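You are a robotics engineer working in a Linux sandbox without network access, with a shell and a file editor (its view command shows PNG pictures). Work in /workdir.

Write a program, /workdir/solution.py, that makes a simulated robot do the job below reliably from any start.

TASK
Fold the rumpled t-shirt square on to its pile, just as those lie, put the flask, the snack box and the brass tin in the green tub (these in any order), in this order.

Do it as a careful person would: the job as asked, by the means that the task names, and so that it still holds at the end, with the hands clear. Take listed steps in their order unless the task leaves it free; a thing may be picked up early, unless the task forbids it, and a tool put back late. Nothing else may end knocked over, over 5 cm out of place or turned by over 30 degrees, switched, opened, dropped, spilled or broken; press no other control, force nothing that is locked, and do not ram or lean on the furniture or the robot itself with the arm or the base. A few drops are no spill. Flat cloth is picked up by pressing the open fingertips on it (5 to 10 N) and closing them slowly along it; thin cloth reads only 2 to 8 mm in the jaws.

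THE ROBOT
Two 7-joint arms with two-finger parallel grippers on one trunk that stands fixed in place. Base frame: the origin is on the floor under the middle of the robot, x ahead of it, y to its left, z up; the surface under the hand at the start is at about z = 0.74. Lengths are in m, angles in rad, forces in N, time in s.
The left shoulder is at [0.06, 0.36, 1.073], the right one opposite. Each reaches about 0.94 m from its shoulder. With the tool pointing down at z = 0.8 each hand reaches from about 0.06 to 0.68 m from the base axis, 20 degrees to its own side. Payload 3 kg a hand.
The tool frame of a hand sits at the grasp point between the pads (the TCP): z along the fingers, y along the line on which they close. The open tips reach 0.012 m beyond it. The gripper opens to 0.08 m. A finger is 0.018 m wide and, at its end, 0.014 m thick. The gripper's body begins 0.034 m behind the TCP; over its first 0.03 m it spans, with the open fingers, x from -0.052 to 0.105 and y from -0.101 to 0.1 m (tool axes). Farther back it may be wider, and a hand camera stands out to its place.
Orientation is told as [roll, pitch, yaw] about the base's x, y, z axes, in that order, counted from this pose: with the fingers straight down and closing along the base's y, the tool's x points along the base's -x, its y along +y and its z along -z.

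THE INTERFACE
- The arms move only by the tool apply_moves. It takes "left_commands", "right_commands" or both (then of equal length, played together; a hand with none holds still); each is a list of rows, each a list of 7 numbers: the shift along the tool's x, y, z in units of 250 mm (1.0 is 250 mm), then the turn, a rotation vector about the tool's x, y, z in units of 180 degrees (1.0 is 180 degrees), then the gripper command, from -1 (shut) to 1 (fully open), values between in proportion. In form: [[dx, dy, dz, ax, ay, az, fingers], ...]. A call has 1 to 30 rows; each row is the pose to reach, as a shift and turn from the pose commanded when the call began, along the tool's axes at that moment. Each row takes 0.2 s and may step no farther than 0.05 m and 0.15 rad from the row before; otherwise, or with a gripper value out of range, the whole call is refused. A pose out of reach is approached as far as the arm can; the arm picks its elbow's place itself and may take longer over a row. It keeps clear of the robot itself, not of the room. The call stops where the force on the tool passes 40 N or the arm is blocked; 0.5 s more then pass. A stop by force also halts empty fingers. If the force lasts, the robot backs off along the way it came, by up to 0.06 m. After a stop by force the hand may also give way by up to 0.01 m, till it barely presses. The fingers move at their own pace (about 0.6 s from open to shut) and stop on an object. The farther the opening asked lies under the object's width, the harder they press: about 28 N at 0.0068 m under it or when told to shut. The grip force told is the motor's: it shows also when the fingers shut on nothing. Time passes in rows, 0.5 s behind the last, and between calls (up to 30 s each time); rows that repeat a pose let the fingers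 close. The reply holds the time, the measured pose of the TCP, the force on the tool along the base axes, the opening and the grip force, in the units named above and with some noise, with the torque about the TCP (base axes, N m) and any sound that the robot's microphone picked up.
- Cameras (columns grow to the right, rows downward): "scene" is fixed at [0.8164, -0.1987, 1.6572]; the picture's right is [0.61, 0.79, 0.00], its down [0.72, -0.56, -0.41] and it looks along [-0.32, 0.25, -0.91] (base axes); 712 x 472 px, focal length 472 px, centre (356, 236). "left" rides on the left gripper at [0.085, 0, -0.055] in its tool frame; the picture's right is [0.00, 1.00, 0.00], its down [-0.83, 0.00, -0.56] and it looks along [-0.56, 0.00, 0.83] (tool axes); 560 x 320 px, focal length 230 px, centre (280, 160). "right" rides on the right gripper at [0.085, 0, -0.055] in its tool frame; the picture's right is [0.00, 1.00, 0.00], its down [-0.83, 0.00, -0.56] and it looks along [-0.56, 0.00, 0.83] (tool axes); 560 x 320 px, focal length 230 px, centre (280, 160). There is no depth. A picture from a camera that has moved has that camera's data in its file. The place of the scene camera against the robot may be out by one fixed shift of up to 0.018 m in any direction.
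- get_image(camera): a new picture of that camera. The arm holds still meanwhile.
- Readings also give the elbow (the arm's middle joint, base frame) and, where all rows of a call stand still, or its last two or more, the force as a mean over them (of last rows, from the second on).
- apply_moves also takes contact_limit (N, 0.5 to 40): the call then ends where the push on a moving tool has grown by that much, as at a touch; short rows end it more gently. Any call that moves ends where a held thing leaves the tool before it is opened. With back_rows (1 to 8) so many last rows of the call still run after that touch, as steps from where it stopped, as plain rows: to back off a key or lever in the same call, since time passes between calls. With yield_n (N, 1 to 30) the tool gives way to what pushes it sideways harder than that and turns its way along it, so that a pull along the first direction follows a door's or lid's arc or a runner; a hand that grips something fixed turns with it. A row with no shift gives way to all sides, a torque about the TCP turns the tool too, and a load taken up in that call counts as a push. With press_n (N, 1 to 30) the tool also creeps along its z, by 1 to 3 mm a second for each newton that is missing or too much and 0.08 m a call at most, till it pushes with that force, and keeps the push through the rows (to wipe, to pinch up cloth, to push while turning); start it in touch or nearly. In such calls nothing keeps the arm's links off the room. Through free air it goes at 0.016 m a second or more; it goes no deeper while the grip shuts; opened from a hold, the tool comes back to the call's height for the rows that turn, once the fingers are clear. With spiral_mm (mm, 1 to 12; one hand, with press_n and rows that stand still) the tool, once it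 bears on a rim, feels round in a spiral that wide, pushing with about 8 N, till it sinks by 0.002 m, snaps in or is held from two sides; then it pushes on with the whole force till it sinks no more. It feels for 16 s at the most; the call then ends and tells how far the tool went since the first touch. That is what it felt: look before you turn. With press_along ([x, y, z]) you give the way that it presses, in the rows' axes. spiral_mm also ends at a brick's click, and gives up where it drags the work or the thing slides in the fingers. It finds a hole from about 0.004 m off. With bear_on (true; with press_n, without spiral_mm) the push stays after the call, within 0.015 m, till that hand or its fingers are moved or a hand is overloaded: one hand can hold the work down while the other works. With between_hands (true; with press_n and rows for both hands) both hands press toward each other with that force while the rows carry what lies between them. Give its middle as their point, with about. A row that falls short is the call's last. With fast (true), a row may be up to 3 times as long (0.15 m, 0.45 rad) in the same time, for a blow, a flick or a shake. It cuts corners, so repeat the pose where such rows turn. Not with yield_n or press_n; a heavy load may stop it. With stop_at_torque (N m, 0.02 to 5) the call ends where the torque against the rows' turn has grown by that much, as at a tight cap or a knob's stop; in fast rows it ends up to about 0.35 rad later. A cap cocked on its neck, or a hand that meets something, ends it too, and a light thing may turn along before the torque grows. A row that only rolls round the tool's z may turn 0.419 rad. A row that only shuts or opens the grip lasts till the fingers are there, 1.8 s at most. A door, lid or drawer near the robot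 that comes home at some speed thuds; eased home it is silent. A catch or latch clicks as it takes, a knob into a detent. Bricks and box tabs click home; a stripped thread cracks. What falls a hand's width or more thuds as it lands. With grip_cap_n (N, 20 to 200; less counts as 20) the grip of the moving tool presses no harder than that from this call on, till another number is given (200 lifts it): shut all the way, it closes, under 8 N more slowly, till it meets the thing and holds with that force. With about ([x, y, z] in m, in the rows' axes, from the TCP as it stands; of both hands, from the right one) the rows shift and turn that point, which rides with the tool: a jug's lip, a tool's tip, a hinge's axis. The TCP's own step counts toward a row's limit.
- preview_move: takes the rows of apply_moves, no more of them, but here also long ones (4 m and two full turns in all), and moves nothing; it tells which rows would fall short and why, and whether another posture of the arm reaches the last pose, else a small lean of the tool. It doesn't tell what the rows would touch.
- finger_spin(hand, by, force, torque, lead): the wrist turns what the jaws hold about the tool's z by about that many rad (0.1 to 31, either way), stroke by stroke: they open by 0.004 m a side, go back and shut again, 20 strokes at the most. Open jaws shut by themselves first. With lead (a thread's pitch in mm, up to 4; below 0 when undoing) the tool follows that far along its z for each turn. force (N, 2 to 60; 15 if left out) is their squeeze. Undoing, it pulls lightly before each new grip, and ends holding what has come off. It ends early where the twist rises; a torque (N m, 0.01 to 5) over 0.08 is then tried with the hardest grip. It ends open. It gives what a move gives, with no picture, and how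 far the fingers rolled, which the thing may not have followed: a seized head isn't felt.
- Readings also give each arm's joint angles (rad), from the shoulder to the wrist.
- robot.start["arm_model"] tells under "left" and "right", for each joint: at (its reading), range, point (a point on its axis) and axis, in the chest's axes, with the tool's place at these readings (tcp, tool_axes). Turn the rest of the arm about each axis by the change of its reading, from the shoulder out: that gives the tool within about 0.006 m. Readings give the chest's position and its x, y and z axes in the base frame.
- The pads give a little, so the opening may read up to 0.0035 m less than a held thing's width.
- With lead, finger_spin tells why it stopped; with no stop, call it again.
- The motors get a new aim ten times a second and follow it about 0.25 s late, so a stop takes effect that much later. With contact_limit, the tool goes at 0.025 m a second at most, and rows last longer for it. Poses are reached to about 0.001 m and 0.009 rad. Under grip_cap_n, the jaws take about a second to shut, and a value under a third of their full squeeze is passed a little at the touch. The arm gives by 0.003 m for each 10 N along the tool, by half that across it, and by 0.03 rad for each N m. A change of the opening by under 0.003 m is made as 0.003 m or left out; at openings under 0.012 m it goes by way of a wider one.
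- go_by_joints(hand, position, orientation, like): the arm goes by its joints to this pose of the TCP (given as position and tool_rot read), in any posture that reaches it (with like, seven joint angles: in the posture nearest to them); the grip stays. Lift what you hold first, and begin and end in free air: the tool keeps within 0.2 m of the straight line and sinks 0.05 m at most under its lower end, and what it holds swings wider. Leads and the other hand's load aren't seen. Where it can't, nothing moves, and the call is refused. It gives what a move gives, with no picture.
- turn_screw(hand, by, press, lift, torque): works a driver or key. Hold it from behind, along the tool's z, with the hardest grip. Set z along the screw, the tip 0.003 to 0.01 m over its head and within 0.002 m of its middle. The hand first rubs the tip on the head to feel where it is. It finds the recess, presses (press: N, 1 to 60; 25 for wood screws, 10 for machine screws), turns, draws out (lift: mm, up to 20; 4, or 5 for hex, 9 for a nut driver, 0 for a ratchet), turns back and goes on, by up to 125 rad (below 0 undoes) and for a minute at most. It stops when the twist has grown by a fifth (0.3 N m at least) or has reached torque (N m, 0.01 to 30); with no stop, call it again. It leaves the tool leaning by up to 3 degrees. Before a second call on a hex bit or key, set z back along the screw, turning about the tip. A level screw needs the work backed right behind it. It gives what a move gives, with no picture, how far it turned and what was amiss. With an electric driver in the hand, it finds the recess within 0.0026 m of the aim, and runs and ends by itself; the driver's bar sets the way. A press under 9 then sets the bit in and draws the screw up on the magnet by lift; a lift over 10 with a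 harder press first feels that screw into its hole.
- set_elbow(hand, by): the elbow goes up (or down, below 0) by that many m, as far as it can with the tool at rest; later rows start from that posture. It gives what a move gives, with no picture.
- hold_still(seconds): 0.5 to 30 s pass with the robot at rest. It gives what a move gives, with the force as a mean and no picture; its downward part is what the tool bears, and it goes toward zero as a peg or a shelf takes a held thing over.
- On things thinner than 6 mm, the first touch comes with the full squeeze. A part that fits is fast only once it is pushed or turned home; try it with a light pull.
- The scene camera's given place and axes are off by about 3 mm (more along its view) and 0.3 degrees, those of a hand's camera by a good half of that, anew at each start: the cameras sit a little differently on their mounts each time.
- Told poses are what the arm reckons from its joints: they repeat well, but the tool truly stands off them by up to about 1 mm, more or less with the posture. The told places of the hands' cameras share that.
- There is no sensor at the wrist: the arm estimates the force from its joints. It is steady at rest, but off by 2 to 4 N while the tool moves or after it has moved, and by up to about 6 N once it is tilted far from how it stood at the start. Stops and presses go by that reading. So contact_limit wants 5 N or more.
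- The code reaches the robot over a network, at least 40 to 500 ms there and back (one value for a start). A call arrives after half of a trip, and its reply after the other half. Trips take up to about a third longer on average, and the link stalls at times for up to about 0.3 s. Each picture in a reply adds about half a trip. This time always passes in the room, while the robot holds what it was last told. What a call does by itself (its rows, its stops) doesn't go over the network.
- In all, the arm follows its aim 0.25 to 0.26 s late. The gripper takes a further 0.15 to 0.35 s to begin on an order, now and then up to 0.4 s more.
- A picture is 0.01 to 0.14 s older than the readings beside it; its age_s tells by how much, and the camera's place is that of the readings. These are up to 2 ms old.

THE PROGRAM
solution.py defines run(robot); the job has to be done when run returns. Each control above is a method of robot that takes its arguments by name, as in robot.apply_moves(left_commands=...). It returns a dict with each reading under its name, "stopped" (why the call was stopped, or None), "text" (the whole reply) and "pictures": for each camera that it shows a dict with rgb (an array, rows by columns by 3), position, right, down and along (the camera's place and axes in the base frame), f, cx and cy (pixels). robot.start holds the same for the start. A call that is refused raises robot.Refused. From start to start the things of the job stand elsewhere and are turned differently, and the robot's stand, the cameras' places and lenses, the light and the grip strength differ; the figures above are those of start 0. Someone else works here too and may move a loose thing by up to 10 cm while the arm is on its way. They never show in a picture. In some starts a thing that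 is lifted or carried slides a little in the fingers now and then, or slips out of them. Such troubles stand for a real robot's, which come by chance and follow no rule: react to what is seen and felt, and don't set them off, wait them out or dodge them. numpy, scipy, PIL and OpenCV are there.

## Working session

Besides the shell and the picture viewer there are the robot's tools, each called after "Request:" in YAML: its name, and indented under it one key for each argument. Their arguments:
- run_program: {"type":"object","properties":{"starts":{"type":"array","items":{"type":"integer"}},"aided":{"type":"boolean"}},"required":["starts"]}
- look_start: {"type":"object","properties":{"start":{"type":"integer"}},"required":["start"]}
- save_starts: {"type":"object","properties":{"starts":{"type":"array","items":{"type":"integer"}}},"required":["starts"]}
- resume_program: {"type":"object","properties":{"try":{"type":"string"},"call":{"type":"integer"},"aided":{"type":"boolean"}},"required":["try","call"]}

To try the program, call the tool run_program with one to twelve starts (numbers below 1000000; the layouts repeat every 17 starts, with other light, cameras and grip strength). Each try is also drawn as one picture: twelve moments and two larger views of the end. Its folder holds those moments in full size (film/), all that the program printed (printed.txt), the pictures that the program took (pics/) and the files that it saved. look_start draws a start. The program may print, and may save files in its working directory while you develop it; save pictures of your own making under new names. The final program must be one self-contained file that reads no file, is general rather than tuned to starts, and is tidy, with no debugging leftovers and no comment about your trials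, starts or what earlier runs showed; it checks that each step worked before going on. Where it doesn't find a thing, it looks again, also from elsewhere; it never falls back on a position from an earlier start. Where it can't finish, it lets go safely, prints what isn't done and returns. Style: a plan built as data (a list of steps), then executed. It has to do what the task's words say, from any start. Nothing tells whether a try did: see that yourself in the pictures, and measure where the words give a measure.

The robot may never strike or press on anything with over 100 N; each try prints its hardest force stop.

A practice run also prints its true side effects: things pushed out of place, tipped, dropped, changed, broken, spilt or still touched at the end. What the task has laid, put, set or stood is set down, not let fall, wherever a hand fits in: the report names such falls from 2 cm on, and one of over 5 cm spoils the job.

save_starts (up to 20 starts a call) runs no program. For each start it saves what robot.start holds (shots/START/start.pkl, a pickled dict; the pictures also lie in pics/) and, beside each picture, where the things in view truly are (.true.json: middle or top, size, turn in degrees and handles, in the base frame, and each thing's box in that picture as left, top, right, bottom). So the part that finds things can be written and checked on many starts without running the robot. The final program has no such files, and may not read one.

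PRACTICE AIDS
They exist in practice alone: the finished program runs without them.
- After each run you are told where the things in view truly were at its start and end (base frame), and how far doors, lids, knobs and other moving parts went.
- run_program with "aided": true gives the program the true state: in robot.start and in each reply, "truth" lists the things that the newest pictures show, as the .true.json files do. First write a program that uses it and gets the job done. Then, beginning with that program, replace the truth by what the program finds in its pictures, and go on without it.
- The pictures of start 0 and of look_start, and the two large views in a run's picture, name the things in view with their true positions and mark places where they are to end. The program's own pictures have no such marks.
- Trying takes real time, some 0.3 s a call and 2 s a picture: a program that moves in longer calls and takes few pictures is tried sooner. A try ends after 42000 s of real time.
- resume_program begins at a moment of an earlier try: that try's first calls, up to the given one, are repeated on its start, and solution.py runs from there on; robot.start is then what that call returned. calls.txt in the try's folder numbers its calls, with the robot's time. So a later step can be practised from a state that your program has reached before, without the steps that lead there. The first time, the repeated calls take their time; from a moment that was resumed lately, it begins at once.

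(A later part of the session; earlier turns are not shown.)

```bash
cd /workdir; cat src/1_arms*
```

```text
"""Fold a rumpled t-shirt on to its pile, then put a flask, a snack box and a tin in a tub."""
import itertools
from collections import namedtuple
from functools import partial

import cv2
import numpy as np
from scipy import ndimage
from scipy.spatial.transform import Rotation

TABLE = 0.74
HANDS = ("left", "right")
SIDE = {"left": 1, "right": -1}
QUARTER = np.pi / 2
WIDE_OPEN = 0.08


class Trouble(Exception):
    """A step did not work out."""


def unit(angle):
    return np.array([np.cos(angle), np.sin(angle)])


def bearing(vector):
    return np.arctan2(vector[1], vector[0])


def wrap(angle, period=2 * np.pi):
    return (angle + period / 2) % period - period / 2


def length(vectors):
    return np.linalg.norm(vectors, axis=-1)


def spun(vectors, angle):
    return np.asarray(vectors) @ np.array([unit(angle), unit(angle + QUARTER)])


class Box(namedtuple("Box", "centre heading sides")):
    """A rectangle on the table. Its first side runs along the heading."""

    def gap(self, xy):
        """Distance of points from the rectangle, below zero inside it."""
        over = np.abs(spun(xy - self.centre, -self.heading)) - np.asarray(self.sides) / 2
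        return length(np.maximum(over, 0)) + np.minimum(over.max(axis=-1), 0)

    def rim(self, margin=0.0):
        """The corners and the middles of the sides, in order."""
        ring = np.array([[1, 1], [0, 1], [-1, 1], [-1, 0], [-1, -1], [0, -1], [1, -1], [1, 0]])
        return self.centre + spun(ring * (np.asarray(self.sides) / 2 + margin), self.heading)


# ---------------------------------------------------------------------------------------------
# Poses and kinematics. A "way" is [x, y, z, yaw, tilt x, tilt y, opening]: the tool points down,
# is turned by yaw and is then tipped so that the fingers point along the tilt vector.
# ---------------------------------------------------------------------------------------------

FINGERS_DOWN = np.diag([-1.0, 1.0, -1.0])
CAMERA_ON_TOOL = np.array([0.085, 0.0, -0.055])
HAND_CORNERS = np.array([[x, y, -0.034] for x in (-0.035, 0.035) for y in (-0.101, 0.101)]
                        + [[-0.052, 0, -0.034], [0.105, 0.02, -0.034], [0.105, -0.02, -0.034]])
HAND_BALLS = np.array([[0, y, -0.074, 0.04] for y in (-0.068, -0.034, 0, 0.034, 0.068)]
                      + [[0, y, -0.003, 0.015] for y in (-0.042, 0.042)]
                      + [[0.085, 0, -0.055, 0.028], [0, 0, -0.125, 0.05], [0, 0, -0.18, 0.052],
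                         [0, 0, -0.24, 0.052], [0.06, 0, -0.13, 0.03]])
# share of the way from the elbow to the wrist, offset along the wrist's axis, radius
ARM_BALLS = np.array([[0, 0, 0.07], [0.25, 0, 0.06], [0.45, 0.02, 0.055], [0.65, 0.07, 0.035],
                      [0.82, 0.08, 0.04], [1, 0.075, 0.055], [1, 0, 0.05]])
BALL_RADII = np.r_[HAND_BALLS[:, 3], ARM_BALLS[:, 2], 0.075]


def way(xy, z, yaw=0.0, tilt=(0.0, 0.0), opening=WIDE_OPEN):
    return np.array([xy[0], xy[1], z, yaw, tilt[0], tilt[1], opening], float)


def axes_of(ways):
    """The tool's axes, as the columns of a matrix, for each way."""
    flat = np.reshape(ways, (-1, 7))
    zero = np.zeros(len(flat))
    tilt = Rotation.from_rotvec(np.c_[flat[:, 5], -flat[:, 4], zero])
    yaw = Rotation.from_rotvec(np.c_[zero, zero, flat[:, 3]])
    return ((tilt * yaw).as_matrix() @ FINGERS_DOWN).reshape(np.shape(ways)[:-1] + (3, 3))


def way_of(position, axes, like):
    """The way of a measured pose, with the opening of `like` and the yaw nearest to its yaw."""
    fingers = axes[:, 2]
    tilt = fingers[:2] * np.arccos(np.clip(-fingers[2], -1, 1)) / max(length(fingers[:2]), 1e-9)
    level = Rotation.from_rotvec([-tilt[1], tilt[0], 0]).as_matrix() @ axes
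    yaw = like[3] + wrap(bearing(-level[:2, 0]) - like[3])
    return way(position, position[2], yaw, tilt, like[6])


def tips_at(xy, height, yaw, tilt, opening):
    """Ways that have the fingertips over xy, their lowest corner that high over the table."""
    poses = np.zeros(np.shape(height) + (7,))
    poses[..., :2], poses[..., 2], poses[..., 3], poses[..., 4:6] = xy, TABLE + height, yaw, tilt
    poses[..., 6] = opening
    axes = axes_of(poses)
    poses[..., :3] -= 0.012 * axes[..., 2]
    poses[..., 2] += np.abs(axes[..., 2, :2]) @ [0.009, opening / 2 + 0.014]
    return poses


def subdivided(paths, step, turn):
    """Paths of equally many ways, filled in alike so that no step is too long. First ways go."""
    filled = {hand: [] for hand in paths}
    for k in range(1, next(iter(paths.values())).shape[-2]):
        gaps = {hand: path[..., k, :] - path[..., k - 1, :] for hand, path in paths.items()}
        need = max(max(length(gap[..., :3]).max() / step, length(gap[..., 3:6]).max() / turn)
                   for gap in gaps.values())
        count = max(1, int(np.ceil(need - 1e-6)))
        for hand, path in paths.items():
            for i in range(count):
                point = path[..., k, :] - gaps[hand] * (count - 1 - i) / count
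                point[..., 6] = path[..., k, 6]
                filled[hand].append(point)
    return {hand: np.stack(points, axis=-2) for hand, points in filled.items()}


def least_gap(first, second):
    """How near two arms come to each other, given the tracks of their balls."""
    squares = ((first ** 2).sum(axis=2)[:, :, None] + (second ** 2).sum(axis=2)[:, None]
               - 2 * first @ second.transpose(0, 2, 1))
    return (np.sqrt(np.abs(squares.min(axis=0))) - BALL_RADII - BALL_RADII[:, None]).min()


class Arm:
    """Kinematics of one arm, for many postures at once."""

    def __init__(self, model, chest):
        self.rest = np.array(model["at"])
        self.low, self.high = np.array(model["range"]).T
        self.points = np.array(model["point"]) + chest
        self.axes = np.array(model["axis"])
        self.tcp = np.array(model["tcp"]) + chest
        self.tool = np.array(model["tool_axes"]).T
        self.shoulder = self.points[0]

    def forward(self, joints):
        """Joint points, joint axes, TCP and tool axes."""
        count = len(joints)
        spins = Rotation.from_rotvec(((joints - self.rest)[..., None] * self.axes).reshape(-1, 3))
        spins = spins.as_matrix().reshape(count, 7, 3, 3)
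        turn, shift = np.tile(np.eye(3), (count, 1, 1)), np.zeros((count, 3))
        points, axes = np.empty((2, count, 7, 3))
        for k in range(7):
            points[:, k] = turn @ self.points[k] + shift
            axes[:, k] = turn @ self.axes[k]
            turn = turn @ spins[:, k]
            shift = points[:, k] - turn @ self.points[k]
        return points, axes, turn @ self.tcp + shift, turn @ self.tool

    def follow(self, joints, ways, rounds=2):
        """The postures that the least joint motion leads to, and what they miss the ways by."""
        goal = axes_of(ways)
        for done in range(rounds + 1):
            points, axes, tcp, tool = self.forward(joints)
            twist = Rotation.from_matrix(goal @ tool.transpose(0, 2, 1)).as_rotvec()
            error = np.c_[ways[:, :3] - tcp, 0.3 * twist]
            if done == rounds:
                return joints, length(error)
            columns = np.concatenate([np.cross(axes, tcp[:, None] - points), 0.3 * axes], axis=2)
            square = columns.transpose(0, 2, 1) @ columns + 2e-5 * np.eye(6)
            change = (columns @ np.linalg.solve(square, error[..., None]))[..., 0]
            change /= np.maximum(1, np.abs(change).max(axis=1, keepdims=True) / 0.5)
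            joints = np.clip(joints + change, self.low, self.high)

    def posture(self, ways, swivel):
        """Postures at the ways with the elbow up, and swung aside by `swivel`."""
        azimuth = np.arctan2(ways[:, 1] - self.shoulder[1], ways[:, 0] - self.shoulder[0])
        sense = np.sign(self.axes[0, 2])
        joints = np.tile([0.0, 0.15, 0.0, 2.05, 0.0, 0.95, 0.0], (len(ways), 1))
        joints[:, 0], joints[:, 2] = sense * azimuth - swivel, swivel
        joints[:, 6] = np.clip(sense * (azimuth - ways[:, 3]), self.low[6], self.high[6])
        return self.follow(joints, ways, rounds=8)[0]

    def balls(self, joints):
        """Centres of the balls that stand for the arm, and the hand's lowest corners."""
        points, axes, tcp, tool = self.forward(joints)
        elbow, wrist = points[:, 3:4], points[:, 5:6]
        inward = -np.sign(self.shoulder[1]) * axes[:, 5:6]
        forearm = elbow + ARM_BALLS[:, :1] * (wrist - elbow) + ARM_BALLS[:, 1:2] * inward
        hand = tcp[:, None] + HAND_BALLS[:, :3] @ tool.transpose(0, 2, 1)
        corners = tcp[:, None] + HAND_CORNERS @ tool.transpose(0, 2, 1)
        return np.concatenate([hand, forearm, (self.shoulder + elbow) / 2], axis=1), corners

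    def rehearse(self, joints, paths, obstacles, wall):
        """For each path: a cost of strain and of nearness to the room, and the balls' track.

        Strain counts little once the hand has opened for the last time.
        """
        cost, track = np.zeros(len(joints)), []
        last_held = max(np.flatnonzero(paths[0, :, 6] == 0), default=paths.shape[1])
        for k in range(paths.shape[1]):
            before = joints
            joints, miss = self.follow(joints, paths[:, k])
            balls, corners = self.balls(joints)
            margin = np.minimum(joints - self.low, self.high - joints).min(axis=1)
            strain = (np.maximum(0, miss - 0.001) / 0.0005 + np.maximum(0, 0.25 - margin) / 0.03
                      + np.maximum(0, 0.95 - joints[:, 3]) / 0.05
                      + np.maximum(0, np.abs(joints - before).max(axis=1) - 0.45) / 0.1)
            room = np.min([corners[..., 2].min(axis=1) - TABLE,
                           (balls[:, 8:, 2] - BALL_RADII[8:]).min(axis=1) - TABLE,
                           wall - (balls[..., 0] + BALL_RADII).max(axis=1)], axis=0)
            for box, top in obstacles:
                for points, radii in ((balls, BALL_RADII), (corners, 0.0)):
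                    aside = np.maximum(box.gap(points[..., :2]), 0)
                    gap = np.hypot(aside, np.maximum(points[..., 2] - top, 0)) - radii
                    room = np.minimum(room, gap.min(axis=1))
            weight = 0.15 if k > last_held + 3 else 1.0
            cost = np.maximum(cost, weight * strain + np.maximum(0, 0.008 - room) / 0.0008)
            track.append(balls)
        return cost, np.stack(track, axis=1)

    def reach_tilt(self, ways):
        """The tilt to add, away from the shoulder or toward it, that keeps the wrist in range."""
        flat = ways.reshape(-1, 7)
        out = flat[:, :2] - self.shoulder[:2]
        span = length(out)[:, None]
        out = out / span
        extra = np.linspace(-0.6, 1.2, 91)
        lean = (flat[:, 4:6] * out).sum(axis=1)[:, None] + extra
        ahead = span - 0.207 * np.sin(lean) - 0.088 * np.cos(lean)
        above = flat[:, 2:3] - self.shoulder[2] + 0.207 * np.cos(lean) - 0.088 * np.sin(lean)
        excess = np.maximum(0, np.hypot(ahead, above) - 0.685) + np.maximum(0, 0.27 - ahead)
        best = extra[np.argmin(100 * excess + np.abs(extra), axis=1)]
        return (best[:, None] * out).reshape(ways.shape[:-1] + (2,))


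# ---------------------------------------------------------------------------------------------
# The robot: moves that are rehearsed on the model first, and pictures.
# ---------------------------------------------------------------------------------------------

HOME = {"left": np.array([0.50, 0.34, 1.03]), "right": np.array([0.50, -0.34, 1.03])}
SWIVELS = (0.0, -0.7, 0.7)
SWINGS = (0.0, 0.75)
TOO_COSTLY = 10.0
VIEWING_RINGS = ((0.25, 0.95), (0.33, 0.8), (0.41, 0.69), (0.48, 0.58))

Option = namedtuple("Option", "legs cost")
# postures: a working arm's joints at its home; for an idle arm, how far it is swung out
Choice = namedtuple("Choice", "legs postures cost")


def usable_yaws(hand, yaw, period):
    """The yaws, alike but for whole periods, that the hand's wrist can take at its home."""
    yaws = yaw + period * np.arange(-24, 25)
    return yaws[(-SIDE[hand] * yaws > -1.9) & (-SIDE[hand] * yaws < 3.65)]


class Rig:
    """Moves the hands along ways. Between jobs each hand waits at its home."""

    def __init__(self, robot):
        self.robot = robot
        self.reading = robot.start
        chest = np.array(robot.start["chest position"])
        self.arms = {hand: Arm(robot.start["arm_model"][hand], chest) for hand in HANDS}
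        self.aim = {hand: way((0, 0), 0, opening=self.width(hand)) for hand in HANDS}
        self.swung = dict.fromkeys(HANDS, 0.0)
        self.obstacles = {}
        self.wall = np.inf
        for hand in HANDS:
            self.aim[hand] = self.measured(hand)

    def width(self, hand):
        return self.reading[hand + "_width"]

    def force(self, hand):
        return np.array(self.reading[hand + "_wrist_force"])

    def joints(self, hand):
        return np.array(self.reading[hand + "_joint angles"])

    def measured(self, hand):
        axes = Rotation.from_euler("xyz", self.reading[hand + "_tool_rot"]).as_matrix() @ FINGERS_DOWN
        return way_of(np.array(self.reading[hand + "_position"]), axes, self.aim[hand])

    def picture(self, camera):
        return self.robot.get_image(camera=camera)["pictures"][camera]

    def move(self, paths, step=0.045, **options):
        """Play the hands' ways together. Tells whether the moves ran to their end."""
        paths = {hand: np.vstack([self.aim[hand], path]) for hand, path in paths.items()}
        rows = subdivided(paths, step, 0.135)
        for first in range(0, len(next(iter(rows.values()))), 30):
            parts = {hand: ways[first:first + 30] for hand, ways in rows.items()}
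            commands = {hand + "_commands": self.commands(hand, ways) for hand, ways in parts.items()}
            self.reading = self.robot.apply_moves(**commands, **options)
            ended = bool(self.reading["stopped"])
            for hand, ways in parts.items():
                self.aim[hand] = ways[-1].copy()
                miss = self.measured(hand) - ways[-1]
                ended |= bool(length(miss[:3]) > 0.012 or length(miss[3:6]) > 0.1)
            if ended:
                for hand in parts:
                    self.aim[hand] = self.measured(hand)
                return False
        return True

    def commands(self, hand, ways):
        axes = axes_of(self.aim[hand])
        shifts = (ways[:, :3] - self.aim[hand][:3]) @ axes / 0.25
        turns = Rotation.from_matrix(axes.T @ axes_of(ways)).as_rotvec() / np.pi
        return np.c_[shifts, turns, np.clip(ways[:, 6] / 0.04 - 1, -1, 1)].tolist()

    def changed(self, hand, shift=(0, 0, 0), opening=None):
        """The hand's present way, shifted or with another opening."""
        pose = self.aim[hand].copy()
        pose[:3] += shift
        pose[6] = pose[6] if opening is None else opening
        return pose

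    def raised(self, hand, pose):
        """Ways that lead from a pose up and over to the hand's home."""
        up, home = pose.copy(), pose.copy()
        out = pose[..., :2] - self.arms[hand].shoulder[:2]
        up[..., :2] += out * np.maximum(0, 0.38 / length(out) - 1)[..., None]
        up[..., 2] = np.maximum(pose[..., 2], HOME[hand][2] - 0.06)
        up[..., 4:6] += self.arms[hand].reach_tilt(up)
        home[..., :3], home[..., 4:6] = HOME[hand], 0
        return np.stack([up, home], axis=-2)

    def waiting(self, hand, swing=0.0):
        """The hand's way at its home, or swung outward from there about the shoulder."""
        shoulder, swing = self.arms[hand].shoulder[:2], swing * SIDE[hand]
        return way(shoulder + spun(HOME[hand][:2] - shoulder, swing), HOME[hand][2],
                   self.aim[hand][3] + swing - self.swung[hand] * SIDE[hand], opening=self.aim[hand][6])

    def swing_out(self, hand, swing):
        if swing != self.swung[hand]:
            self.move({hand: [self.waiting(hand, part) for part in np.linspace(self.swung[hand], swing, 4)[1:]]})
            self.swung[hand] = swing

    def go_home(self, hands=HANDS):
        away = [hand for hand in hands
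                if not self.swung[hand] and length(self.aim[hand][:3] - HOME[hand]) > 0.01]
        if away and not self.move({hand: self.raised(hand, self.aim[hand]) for hand in away}):
            for hand in away:
                apart = self.aim[hand][:3] - self.aim[HANDS[hand == "left"]][:3]
                self.move({hand: [self.changed(hand, 0.06 * apart / length(apart))]})
            for hand in away:
                if not self.move({hand: self.raised(hand, self.aim[hand])}):
                    home = way(HOME[hand], HOME[hand][2])
                    self.take_posture(hand, home, self.arms[hand].posture(home[None], 0)[0])

    def ranked(self, hand, options, ways, obstacles):
        """The hand's best options, each as cost, legs, first posture and the track of its balls."""
        arm = self.arms[hand]
        index, swivel = (grid.ravel() for grid in np.meshgrid(np.arange(len(options)), SWIVELS))
        joints = arm.posture(ways[index, 0], swivel)
        cost, track = arm.rehearse(joints, ways[index, 1:], obstacles, self.wall)
        cost += np.array([option.cost for option in options])[index] + 0.3 * np.abs(swivel)
        order = np.argsort(cost)[:max(1, np.count_nonzero(cost < TOO_COSTLY))]
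        return [(cost[k], options[index[k]].legs, joints[k], track[k].astype(np.float32)) for k in order]

    def choose(self, options, ignore=()):
        """Of each hand's options, the legs and first posture that strain least and keep clear."""
        obstacles = [shape for name, shape in self.obstacles.items() if name not in ignore]
        paths = {}
        for hand, listed in options.items():
            ways = np.array([np.vstack(option.legs) for option in listed])
            way_in = self.raised(hand, ways[:, 0])[:, [1, 1, 0]]
            paths[hand] = np.concatenate([way_in, ways, self.raised(hand, ways[:, -1])], axis=1)
        ranks = {hand: self.ranked(hand, options[hand], ways, obstacles)
                 for hand, ways in subdivided(paths, 0.06, 0.3).items()}
        for hand in set(HANDS) - set(options):
            arm = self.arms[hand]
            ranks[hand] = [(0.3 * abs(swing - self.swung[hand]), None, swing,
                            arm.balls(arm.posture(self.waiting(hand, swing)[None], 0))[0]) for swing in SWINGS]
        least, best = np.inf, None
        for left, right in itertools.product(ranks["left"], ranks["right"]):
            if left[0] + right[0] < least:
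                gap = least_gap(left[3], right[3])
                cost = left[0] + right[0] + max(0, (0.055 - gap) / 0.006, (0.04 - gap) / 0.001)
                if cost < least:
                    least, best = cost, dict(zip(HANDS, (left, right)))
        return Choice({hand: best[hand][1] for hand in options}, {hand: best[hand][2] for hand in HANDS}, least)

    def begin(self, choice):
        """Bring both hands home, an idle one out of the way, and start on the choice."""
        if choice.cost > TOO_COSTLY:
            raise Trouble("no safe way for the arms")
        self.go_home()
        for hand in HANDS:
            self.swing_out(hand, 0.0 if hand in choice.legs else choice.postures[hand])
        self.enter(choice)

    def enter(self, choice):
        """Take up the chosen postures at home, and go to the first way of the first leg."""
        paths = {}
        for hand, legs in choice.legs.items():
            up, home = self.raised(hand, legs[0][0])
            self.take_posture(hand, home, choice.postures[hand])
            paths[hand] = [up, legs[0][0]]
        if not self.move(paths):
            raise Trouble("an arm was stopped on its way")

    def take_posture(self, hand, home, joints):
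        if np.abs(joints - self.joints(hand))[:6].max() < 0.15:
            self.move({hand: [np.r_[home[:6], self.aim[hand][6]]]})
            return
        try:
            self.reading = self.robot.go_by_joints(hand=hand, position=home[:3].tolist(),
                                                   orientation=[0.0, 0.0, float(wrap(home[3]))],
                                                   like=joints.tolist())
        except self.robot.Refused as refusal:
            raise Trouble(f"the {hand} arm could not take up its posture") from refusal
        self.aim[hand] = np.r_[home[:6], self.aim[hand][6]]
        if length(self.measured(hand)[:3] - home[:3]) > 0.012:
            self.aim[hand] = self.measured(hand)
            raise Trouble(f"the {hand} arm was stopped on its way")

    def play(self, choice, leg, **options):
        return self.move({hand: legs[leg] for hand, legs in choice.legs.items()}, **options)

    def look_down(self, spots, height, hands=HANDS, period=np.pi):
        """Pictures of the spots from above, by the hand that gets there best."""
        choices = []
        for hand in hands:
            out = np.array(spots) - self.arms[hand].shoulder[:2]
            span = length(out)[:, None]
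            options = []
            for yaw, ring in itertools.product(usable_yaws(hand, 0.0, period), VIEWING_RINGS):
                aside = out / span * (span - np.clip(span, *ring))
                ways = np.array([way(xy - shift, TABLE + height, yaw, shift / height - 0.43 * unit(yaw))
                                 for xy, shift in zip(spots, aside)])
                ways[:, :3] -= axes_of(ways) @ CAMERA_ON_TOOL
                options.append(Option([pose[None] for pose in ways],
                                      abs(yaw - self.aim[hand][3]) / 4 + 6 * length(aside).max() / height))
            choices.append(self.choose({hand: options}))
        choice = min(choices, key=lambda option: option.cost)
        hand, = choice.legs
        self.begin(choice)
        pictures = [self.picture(hand)]
        for leg in range(1, len(spots)):
            self.play(choice, leg)
            pictures.append(self.picture(hand))
        return pictures
```

```bash
cd /workdir; cat src/2_sight* src/3_shirt*
```

```text
# ---------------------------------------------------------------------------------------------
# Finding the table and the rigid things.
# ---------------------------------------------------------------------------------------------

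COLOURS = {"yellow": (27, 60, 0.48), "green": (95, 160, 0.3), "red": (-12, 21, 0.52),
           "blue": (211, 240, 0.47), "table": (172, 228, 0.1)}
ROWS_ABOVE_FINGERS = 210
TABLE_DEPTH = 0.72

# patch: length and width of the coloured top; coloured: how far down the colour reaches
Kind = namedtuple("Kind", "colour patch coloured sides height")
KINDS = {"tub": Kind("green", (0.20, 0.17), 0.05, (0.20, 0.17), 0.05),
         "flask": Kind("blue", (0.034, 0.034), 0.02, (0.05, 0.05), 0.135),
         "snack box": Kind("red", (0.088, 0.053), 0.0, (0.088, 0.053), 0.036),
         "brass tin": Kind("yellow", (0.048, 0.047), 0.04, (0.054, 0.054), 0.044),
         "pile": Kind("yellow", (0.216, 0.178), 0.03, (0.229, 0.189), 0.042)}


def colour_mask(picture, colour):
    low, high, saturation = COLOURS[colour]
    smooth = cv2.GaussianBlur(np.ascontiguousarray(picture["rgb"]), (0, 0), 0.7)
    hsv = cv2.cvtColor(smooth, cv2.COLOR_RGB2HSV_FULL)
    hue = (hsv[..., 0] * (360 / 256) - low) % 360
    return (hue <= high - low) & (hsv[..., 1] > 255 * saturation) & (hsv[..., 2] > 14)


def on_plane(picture, pixels, z):
    """Where the pixels' rays meet a level plane."""
    across = (pixels[:, :1] + 0.5 - picture["cx"]) / picture["f"]
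    below = (pixels[:, 1:] + 0.5 - picture["cy"]) / picture["f"]
    rays = across * picture["right"] + below * picture["down"] + np.array(picture["along"])
    eye = np.array(picture["position"])
    return eye[:2] + rays[:, :2] * (z - eye[2]) / np.minimum(rays[:, 2:], -1e-3)


def in_picture(picture, xy, z):
    """Column and row at which the points show."""
    rays = np.concatenate([xy, np.full(xy.shape[:-1] + (1,), z)], axis=-1) - picture["position"]
    scale = picture["f"] / np.maximum(rays @ picture["along"], 1e-3)
    return (picture["cx"] - 0.5 + scale * (rays @ picture["right"]),
            picture["cy"] - 0.5 + scale * (rays @ picture["down"]))


def whole_blobs(picture, colour, rows=ROWS_ABOVE_FINGERS):
    """Outlines of the patches of a colour that the picture's edges do not cut."""
    mask = colour_mask(picture, colour)[:rows].astype(np.uint8)
    mask = cv2.morphologyEx(mask, cv2.MORPH_OPEN, np.ones((3, 3), np.uint8))
    mask = cv2.morphologyEx(mask, cv2.MORPH_CLOSE, np.ones((3, 3), np.uint8))
    outlines = cv2.findContours(mask, cv2.RETR_EXTERNAL, cv2.CHAIN_APPROX_NONE)[0]
    return [outline[:, 0] for outline in outlines if len(outline) > 16 and outline.min() > 0
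            and (outline[:, 0].max(axis=0) < np.array(mask.shape[::-1]) - 1).all()]


def top_face(picture, outline, top, depth):
    """The least rectangle round the top of an upright thing whose outline includes its sides."""
    eye = np.array(picture["position"])
    angles = np.arange(720) * np.pi / 360
    reach = ((on_plane(picture, outline, top) - eye[:2]) @ unit(angles)).max(axis=0)
    reach = np.where(reach > 0, reach, reach * (1 + depth / (eye[2] - top))).reshape(4, -1)
    sides = reach[:2] + reach[2:]
    k = np.argmin(sides.prod(axis=0))
    shift = (reach[:2, k] - reach[2:, k]) / 2
    centre = eye[:2] + shift[0] * unit(angles[k]) + shift[1] * unit(angles[k] + QUARTER)
    heading = angles[k] + QUARTER * (sides[1, k] > sides[0, k])
    return Box(centre, wrap(heading, np.pi), np.sort(sides[:, k])[::-1])


def find_thing(pictures, name, floor=TABLE, rows=ROWS_ABOVE_FINGERS):
    """The best match for a rigid thing in the pictures, or None."""
    kind, matches = KINDS[name], []
    top = floor + kind.height
    for picture in pictures:
        eye = np.array(picture["position"])
        for outline in whole_blobs(picture, kind.colour, rows):
            box = top_face(picture, outline, top, kind.coloured)
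            error = np.abs(box.sides / kind.patch - 1).max()
            slant = length(box.centre - eye[:2]) / (eye[2] - top)
            bare_pile = name == "pile" and floor == TABLE
            if bare_pile:
                area = cv2.contourArea(on_plane(picture, outline, top).astype(np.float32))
                error += 3 * max(0, 0.92 - area / box.sides.prod())
            if error < (0.2 if bare_pile else 0.45) and slant < 1.5:
                matches.append((error + 0.3 * slant, len(matches), box._replace(sides=kind.sides)))
    return min(matches)[2] if matches else None


def find_fallen_flask(pictures):
    """The shoulder of a flask that lies on its side, headed toward its cap, or None."""
    z, matches = TABLE + 0.03, []
    headings = np.arange(120) * np.pi / 60
    strips = np.stack(np.meshgrid(np.linspace(-0.11, -0.04, 8), [-0.033, -0.018, 0.018, 0.033]), axis=-1)
    for picture in pictures:
        warmth = np.log((picture["rgb"][..., 0] + 1.0) / (picture["rgb"][..., 2] + 1.0))
        for colour in ("red", "yellow", "green"):
            warmth[colour_mask(picture, colour)] = np.median(warmth)
        for outline in whole_blobs(picture, "blue"):
            cap, sides, _ = cv2.minAreaRect(on_plane(picture, outline, z).astype(np.float32))
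            slant = length(cap - np.array(picture["position"][:2])) / (picture["position"][2] - z)
            if min(sides) < 0.036 and 0.026 < max(sides) < 0.045 and slant < 0.7:
                u, v = in_picture(picture, cap + np.array([spun(strips, h) for h in headings]), z)
                shades = ndimage.map_coordinates(warmth, [v, u], order=1, mode="nearest").mean(axis=2)
                body = np.abs(shades[:, [1, 2]] - shades[:, [0, 3]]).min(axis=1)
                heading = headings[body.argmax()]
                if body.max() > 0.1:
                    matches.append((slant, len(matches), Box(cap - 0.02 * unit(heading), heading, (0.05, 0.05))))
    return min(matches)[2] if matches else None


class Map:
    """The table as seen from straight above, put together from pictures."""

    def __init__(self, pictures, low, high, cell, z=TABLE + 0.003):
        self.low, self.cell = np.array(low, float), cell
        self.shape = tuple(np.round((np.array(high) - low) / cell).astype(int))
        self.points = self.low + cell * np.stack(np.indices(self.shape), axis=-1)
        self.seen = np.zeros(self.shape, bool)
        self.views = []
        nearest = np.full(self.shape, np.inf)
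        for picture in pictures:
            u, v = in_picture(picture, self.points, z)
            distance = length(self.points - picture["position"][:2])
            better = (distance < nearest) & (v > 0) & (v < ROWS_ABOVE_FINGERS) \
                & (u > 0) & (u < picture["rgb"].shape[1] - 1)
            nearest[better] = distance[better]
            self.seen |= better
            self.views.append((picture, u.astype(np.float32), v.astype(np.float32), better))

    def layer(self, values_of):
        layer = np.zeros(self.shape, np.float32)
        for picture, u, v, where in self.views:
            layer[where] = cv2.remap(values_of(picture).astype(np.float32), u, v, cv2.INTER_LINEAR)[where]
        return layer

    def coloured(self, colour):
        return self.layer(lambda picture: colour_mask(picture, colour)) > 0.5

    def cells(self, xy):
        return (np.asarray(xy) - self.low) / self.cell

    def sample(self, layer, xy):
        return ndimage.map_coordinates(layer.astype(np.float32), self.cells(xy).T, order=1)

    def filled(self, polygon):
        image = np.zeros(self.shape, np.uint8)
        if len(polygon) > 2:
            corners = np.round(16 * self.cells(polygon)[:, ::-1]).astype(np.int32)
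            cv2.fillPoly(image, [corners], 1, shift=4)
        return image.view(bool)


def find_table(pictures):
    """The table's low and high corner, from its near, left and right edges."""
    plan = Map(pictures, (0.1, -1.3), (0.9, 0.8), 0.005, TABLE)
    labels, _ = ndimage.label(ndimage.binary_opening(plan.coloured("table"), iterations=3))
    top = (labels > 0) & (np.bincount(labels.ravel())[labels] * plan.cell ** 2 > 0.03)
    if not top.any():
        return None
    near = np.percentile(top.argmax(axis=0)[top.any(axis=0)], 30)
    rows = top[top.any(axis=1)]
    right = np.percentile(rows.argmax(axis=1), 30)
    left = top.shape[1] - 1 - np.percentile(rows[:, ::-1].argmax(axis=1), 30)
    low, high = plan.low + plan.cell * np.array([[near, right], [near, left]])
    return low, high + [TABLE_DEPTH, 0]


# ---------------------------------------------------------------------------------------------
# Seeing the shirt. Its pattern is given as (across, down) from the middle of the neck's edge.
# ---------------------------------------------------------------------------------------------

def both_halves(half):
    return np.vstack([half, np.array(half)[::-1] * [-1, 1]])


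HALF_WIDTH, LENGTH = 0.156, 0.41
CREASE = 0.203
SIDE_FOLD = 0.093
FLAT = both_halves([[0, 0], [0.048, -0.01], [HALF_WIDTH, 0.04], [HALF_WIDTH, LENGTH]])
DOUBLED = both_halves([[0, 0], [0.048, -0.01], [0.1, 0.012], [HALF_WIDTH, 0.012], [HALF_WIDTH, CREASE]])
ROOM_FOR_SLEEVES = both_halves([[0.13, 0.02], [0.27, 0.05], [0.22, 0.19]])
FRONT_SEAM = np.c_[0.058 * np.sin(np.linspace(-1.25, 1.25, 31)),
                   0.076 * np.cos(np.linspace(-1.25, 1.25, 31)) ** 0.9 - 0.022]
SEAM_CONTRAST = 0.025


class Lie(namedtuple("Lie", "neck heading")):
    """Where the pattern lies. The heading points from the neck to the hem."""

    def place(self, points):
        return self.neck + spun(points, self.heading - QUARTER)


def brightness(picture):
    rgb = picture["rgb"].astype(np.float32)
    return np.log(cv2.GaussianBlur(rgb[..., 0] + rgb[..., 1], (0, 0), 0.6) + 1)


def apart(rated, distance):
    """Of entries (cost, point, direction), the points and directions not near a cheaper one."""
    kept = []
    for _, point, direction in sorted(rated, key=lambda entry: entry[0]):
        if all(length(point - other) > distance for other, _ in kept):
            kept.append((point, direction))
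    return kept


class Sight:
    """What the cameras show of the shirt on the table."""

    def __init__(self, pictures, low, high, leave_out):
        plan = Map(pictures, low, high, 0.004)
        points = plan.points[self.largest(plan, leave_out)]
        if len(points):
            low, high = np.maximum(low, points.min(axis=0) - 0.1), np.minimum(high, points.max(axis=0) + 0.1)
        self.plan = Map(pictures, low, high, 0.002)
        self.cloth = self.largest(self.plan, leave_out)
        self.points = self.plan.points[self.cloth]
        self.area = len(self.points) * self.plan.cell ** 2
        self.whole = self.area > 0.012 and not (ndimage.binary_dilation(self.cloth) & ~self.plan.seen).any()

    @staticmethod
    def largest(plan, leave_out):
        cloth = plan.coloured("yellow")
        for polygon in leave_out:
            cloth &= ~plan.filled(polygon)
        cloth = np.pad(ndimage.binary_opening(cloth), 1, mode="edge")
        labels, count = ndimage.label(ndimage.binary_closing(cloth)[1:-1, 1:-1])
        if not count:
            return labels > 0
        return ndimage.binary_fill_holes(labels == np.argmax(np.bincount(labels[labels > 0])))

    def outline(self):
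        found = cv2.findContours(self.cloth.astype(np.uint8), cv2.RETR_EXTERNAL, cv2.CHAIN_APPROX_NONE)[0]
        return self.plan.low + self.plan.cell * max(found, key=len)[:, 0, ::-1]

    def extent(self):
        """The least rectangle round the cloth."""
        centre, sides, degrees = cv2.minAreaRect(self.outline().astype(np.float32))
        return Box(np.array(centre), np.radians(degrees), sides)

    def match(self, lie, body):
        """How well the cloth agrees with the body of the pattern, however the sleeves lie."""
        wanted = self.plan.filled(lie.place(body))
        stray = self.cloth & ~wanted & ~self.plan.filled(lie.place(ROOM_FOR_SLEEVES))
        cells = max(np.count_nonzero(wanted), 0.95 * cv2.contourArea(body.astype(np.float32)) / self.plan.cell ** 2)
        return np.count_nonzero(wanted & self.cloth) / (cells + np.count_nonzero(stray))

    def fit(self, body):
        """The lie in which the body matches the cloth best, and that match."""
        def lie_of(values):
            return Lie(values[:2] - body[:, 1].max() / 2 * unit(values[2]), values[2])

        def rated(values):
            return self.match(lie_of(values), body), values

        steps = np.vstack([np.diag([1, 1, 5]), -np.diag([1, 1, 5])])
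        fits = [rated(np.r_[self.points.mean(axis=0), heading]) for heading in np.arange(16) * np.pi / 8]
        for keep, size in ((8, 0.016), (6, 0.008), (4, 0.004), (2, 0.002), (1, 0.001)):
            fits = sorted(fits, key=lambda entry: -entry[0])[:keep]
            for k, _ in itertools.product(range(keep), range(5)):
                trials = [rated(fits[k][1] + size * step) for step in steps]
                fits[k] = max([fits[k]] + trials, key=lambda entry: entry[0])
        return lie_of(fits[0][1]), fits[0][0]

    def foothold(self, target, closing, across=0.016, strict=0.0):
        """The point nearest to the target at which both fingertips stand on the cloth.

        Shifts along the line on which the fingers close count `strict` times more.
        """
        corners = Box(np.zeros(2), closing, (0.044, across)).rim() / self.plan.cell
        kernel = cv2.fillPoly(np.zeros((41, 41), np.uint8), [np.int32(np.round(corners[:, ::-1] + 20))], 1)
        room = self.plan.points[cv2.erode(self.cloth.astype(np.uint8), kernel, borderValue=0) > 0]
        if not len(room):
            raise Trouble("no cloth to pinch")
        return room[np.argmin(length(room - target) + strict * np.abs((room - target) @ unit(closing)))]

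    def corner_at(self, point, radius):
        """The angle that the cloth fills round a point of its outline, and the way it points."""
        around = self.points[length(self.points - point) < radius]
        return 2 * len(around) * (self.plan.cell / radius) ** 2, bearing(point - around.mean(axis=0))

    def tips(self, bluntest=np.pi):
        """Corners that stick out of the outline, the sharpest first, with their directions."""
        hull = cv2.convexHull(self.outline().astype(np.float32))[:, 0].astype(float)
        corners = [(point, *self.corner_at(point, 0.07)) for point in hull]
        return apart([(angle, point, direction) for point, angle, direction in corners if angle < bluntest], 0.05)

    def seamed_outline(self):
        """The outline, the way into the cloth all along it, and how clearly a seam runs beside it."""
        outline = ndimage.gaussian_filter1d(self.outline(), 3, axis=0, mode="wrap")
        inward = spun(np.roll(outline, -4, axis=0) - np.roll(outline, 4, axis=0), QUARTER)
        inward /= np.maximum(length(inward), 1e-9)[:, None]
        inward *= np.sign(self.plan.sample(self.cloth, outline + 0.008 * inward).mean() - 0.5)
        shade = self.plan.layer(brightness)
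        shades = np.array([self.plan.sample(shade, outline + depth * inward) for depth in np.arange(2, 24) / 1000])
        shades = ndimage.uniform_filter1d(shades, 13, axis=1, mode="wrap")
        return outline, inward, (np.minimum(shades[:-8], shades[8:]) - shades[4:-4]).max(axis=0)

    def cuffs(self):
        """Middles and directions of the edges that stick out and have a seam, the likeliest first."""
        outline, inward, seam = self.seamed_outline()
        inward = ndimage.uniform_filter1d(inward, 15, axis=0, mode="wrap")
        seam = np.clip(seam, 0, 4 * SEAM_CONTRAST) * length(inward) ** 6
        seam = ndimage.gaussian_filter1d(seam, 7, mode="wrap")
        peaks = (seam > SEAM_CONTRAST / 2) & (seam == ndimage.maximum_filter1d(seam, 21, mode="wrap"))
        hem, centre = self.hem(), self.points.mean(axis=0)
        if hem is not None:
            peaks &= Box(hem.mean(axis=0), bearing(hem[0] - hem[1]), (2 * HALF_WIDTH, 0)).gap(outline) > 0.05
        return apart([(-seam[k] * length(outline[k] - centre) ** 2, outline[k], bearing(-inward[k]))
                      for k in np.flatnonzero(peaks) if 1.1 < self.corner_at(outline[k], 0.09)[0] < 2.6], 0.07)

    def hem(self):
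        """The corners at the ends of the long straight edge that has a seam, or None."""
        outline, _, seam = self.seamed_outline()
        seam = seam > SEAM_CONTRAST
        best, corners = 0.45, None
        for first, last in itertools.permutations([np.argmin(length(outline - tip)) for tip, _ in self.tips(2.5)], 2):
            stretch = np.arange(first, last + len(outline) * (last < first)) % len(outline)
            chord = outline[last] - outline[first]
            bulge = np.abs((outline[stretch] - outline[first]) @ unit(bearing(chord) + QUARTER)).max(initial=0)
            score = seam[stretch].sum() / max(1, len(stretch)) - 5 * abs(length(chord) - 1.96 * HALF_WIDTH) - 5 * bulge
            if score > best:
                best, corners = score, outline[[first, last]]
        return corners


def find_collar(picture, lie, z, search=0.027):
    """Look for the deep seam of the collar's front: its contrast, and the neck's place by it."""
    shade = np.where(colour_mask(picture, "yellow"), brightness(picture), np.nan)
    normals = spun(np.gradient(FRONT_SEAM, axis=0), QUARTER)
    normals *= 0.004 / length(normals)[:, None]
    offsets = np.arange(-search, search + 1e-6, 0.0015)
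    necks = lie.neck + np.array(list(itertools.product(offsets, offsets)))
    best = (0.0, lie.neck)
    for turn, stretch in itertools.product(np.linspace(-0.3, 0.3, 5), (0.8, 0.87, 0.94, 1.0)):
        lines = np.stack([FRONT_SEAM, FRONT_SEAM + normals, FRONT_SEAM - normals]) * [stretch, 1]
        u, v = in_picture(picture, Lie(necks[:, None, None], lie.heading + turn).place(lines), z)
        values = ndimage.map_coordinates(shade, [v, u], order=1, cval=np.nan)
        contrast = np.nan_to_num(np.minimum(values[:, 1], values[:, 2]) - values[:, 0], nan=-0.03)
        score = np.clip(contrast, -0.03, 0.08).mean(axis=1)
        if score.max() > best[0]:
            best = (score.max(), necks[score.argmax()])
    return best


def pleats(picture, lie, z, half_width):
    """How dark the shadows of pleats are on the chest, below the collar."""
    chest = lie.place(both_halves([[half_width, 0.08], [half_width, CREASE - 0.01]]))
    plan = Map([picture], chest.min(axis=0) - 0.03, chest.max(axis=0) + 0.03, 0.002, z)
    cloth, shade = plan.coloured("yellow"), plan.layer(brightness)
    wide, narrow = (ndimage.gaussian_filter(shade * cloth, size) / (ndimage.gaussian_filter(1.0 * cloth, size) + 1e-6)
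                    for size in (7, 1.5))
    shadows = (wide - narrow)[plan.filled(chest) & ndimage.binary_erosion(cloth, iterations=4)]
    return np.percentile(shadows, 99) if len(shadows) else np.inf


def hanging_sleeve(pictures, top):
    """The sharpest of the lowest tips of cloth that hangs from a point, from three outlines.

    Also tells on which side another tip hangs close by: 1 for left, -1 for right, else 0.
    """
    masks = [ndimage.binary_opening(colour_mask(picture, "yellow")) for picture in pictures]
    grid = 0.003 * (np.stack(np.indices((101, 101)), axis=-1) - 50)
    xy = top[:2] + spun(grid, bearing(pictures[1]["along"]))
    underside = np.full(xy.shape[:2], top[2])
    for z in top[2] - np.arange(0.2, 0.56, 0.002):
        inside = np.ones(underside.shape, bool)
        for picture, mask in zip(pictures, masks):
            u, v = in_picture(picture, xy[inside], z)
            inside[inside] = ndimage.map_coordinates(mask, [v, u], order=0)
        underside[inside] = z
    profile = underside.min(axis=0)
    tips = np.flatnonzero((profile == ndimage.minimum_filter1d(profile, 7))
                          & (profile < min(profile.min() + 0.04, top[2])))
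    if not len(tips):
        return None, 0
    k = max(tips, key=lambda k: np.minimum(profile[max(0, k - 10):k + 11] - profile[k], 0.04).mean())
    tip = (underside < profile[k] + 0.005) & (np.abs(np.arange(len(profile)) - k) < 4)
    aside = grid[0, :, 1] - grid[tip][:, 1].mean()
    crowded = np.abs(aside[profile < profile[k] + 0.03]).max() < 0.045
    return np.r_[xy[tip].mean(axis=0), profile[k]], crowded * np.sign(aside[profile < profile[k] + 0.019].mean())
```

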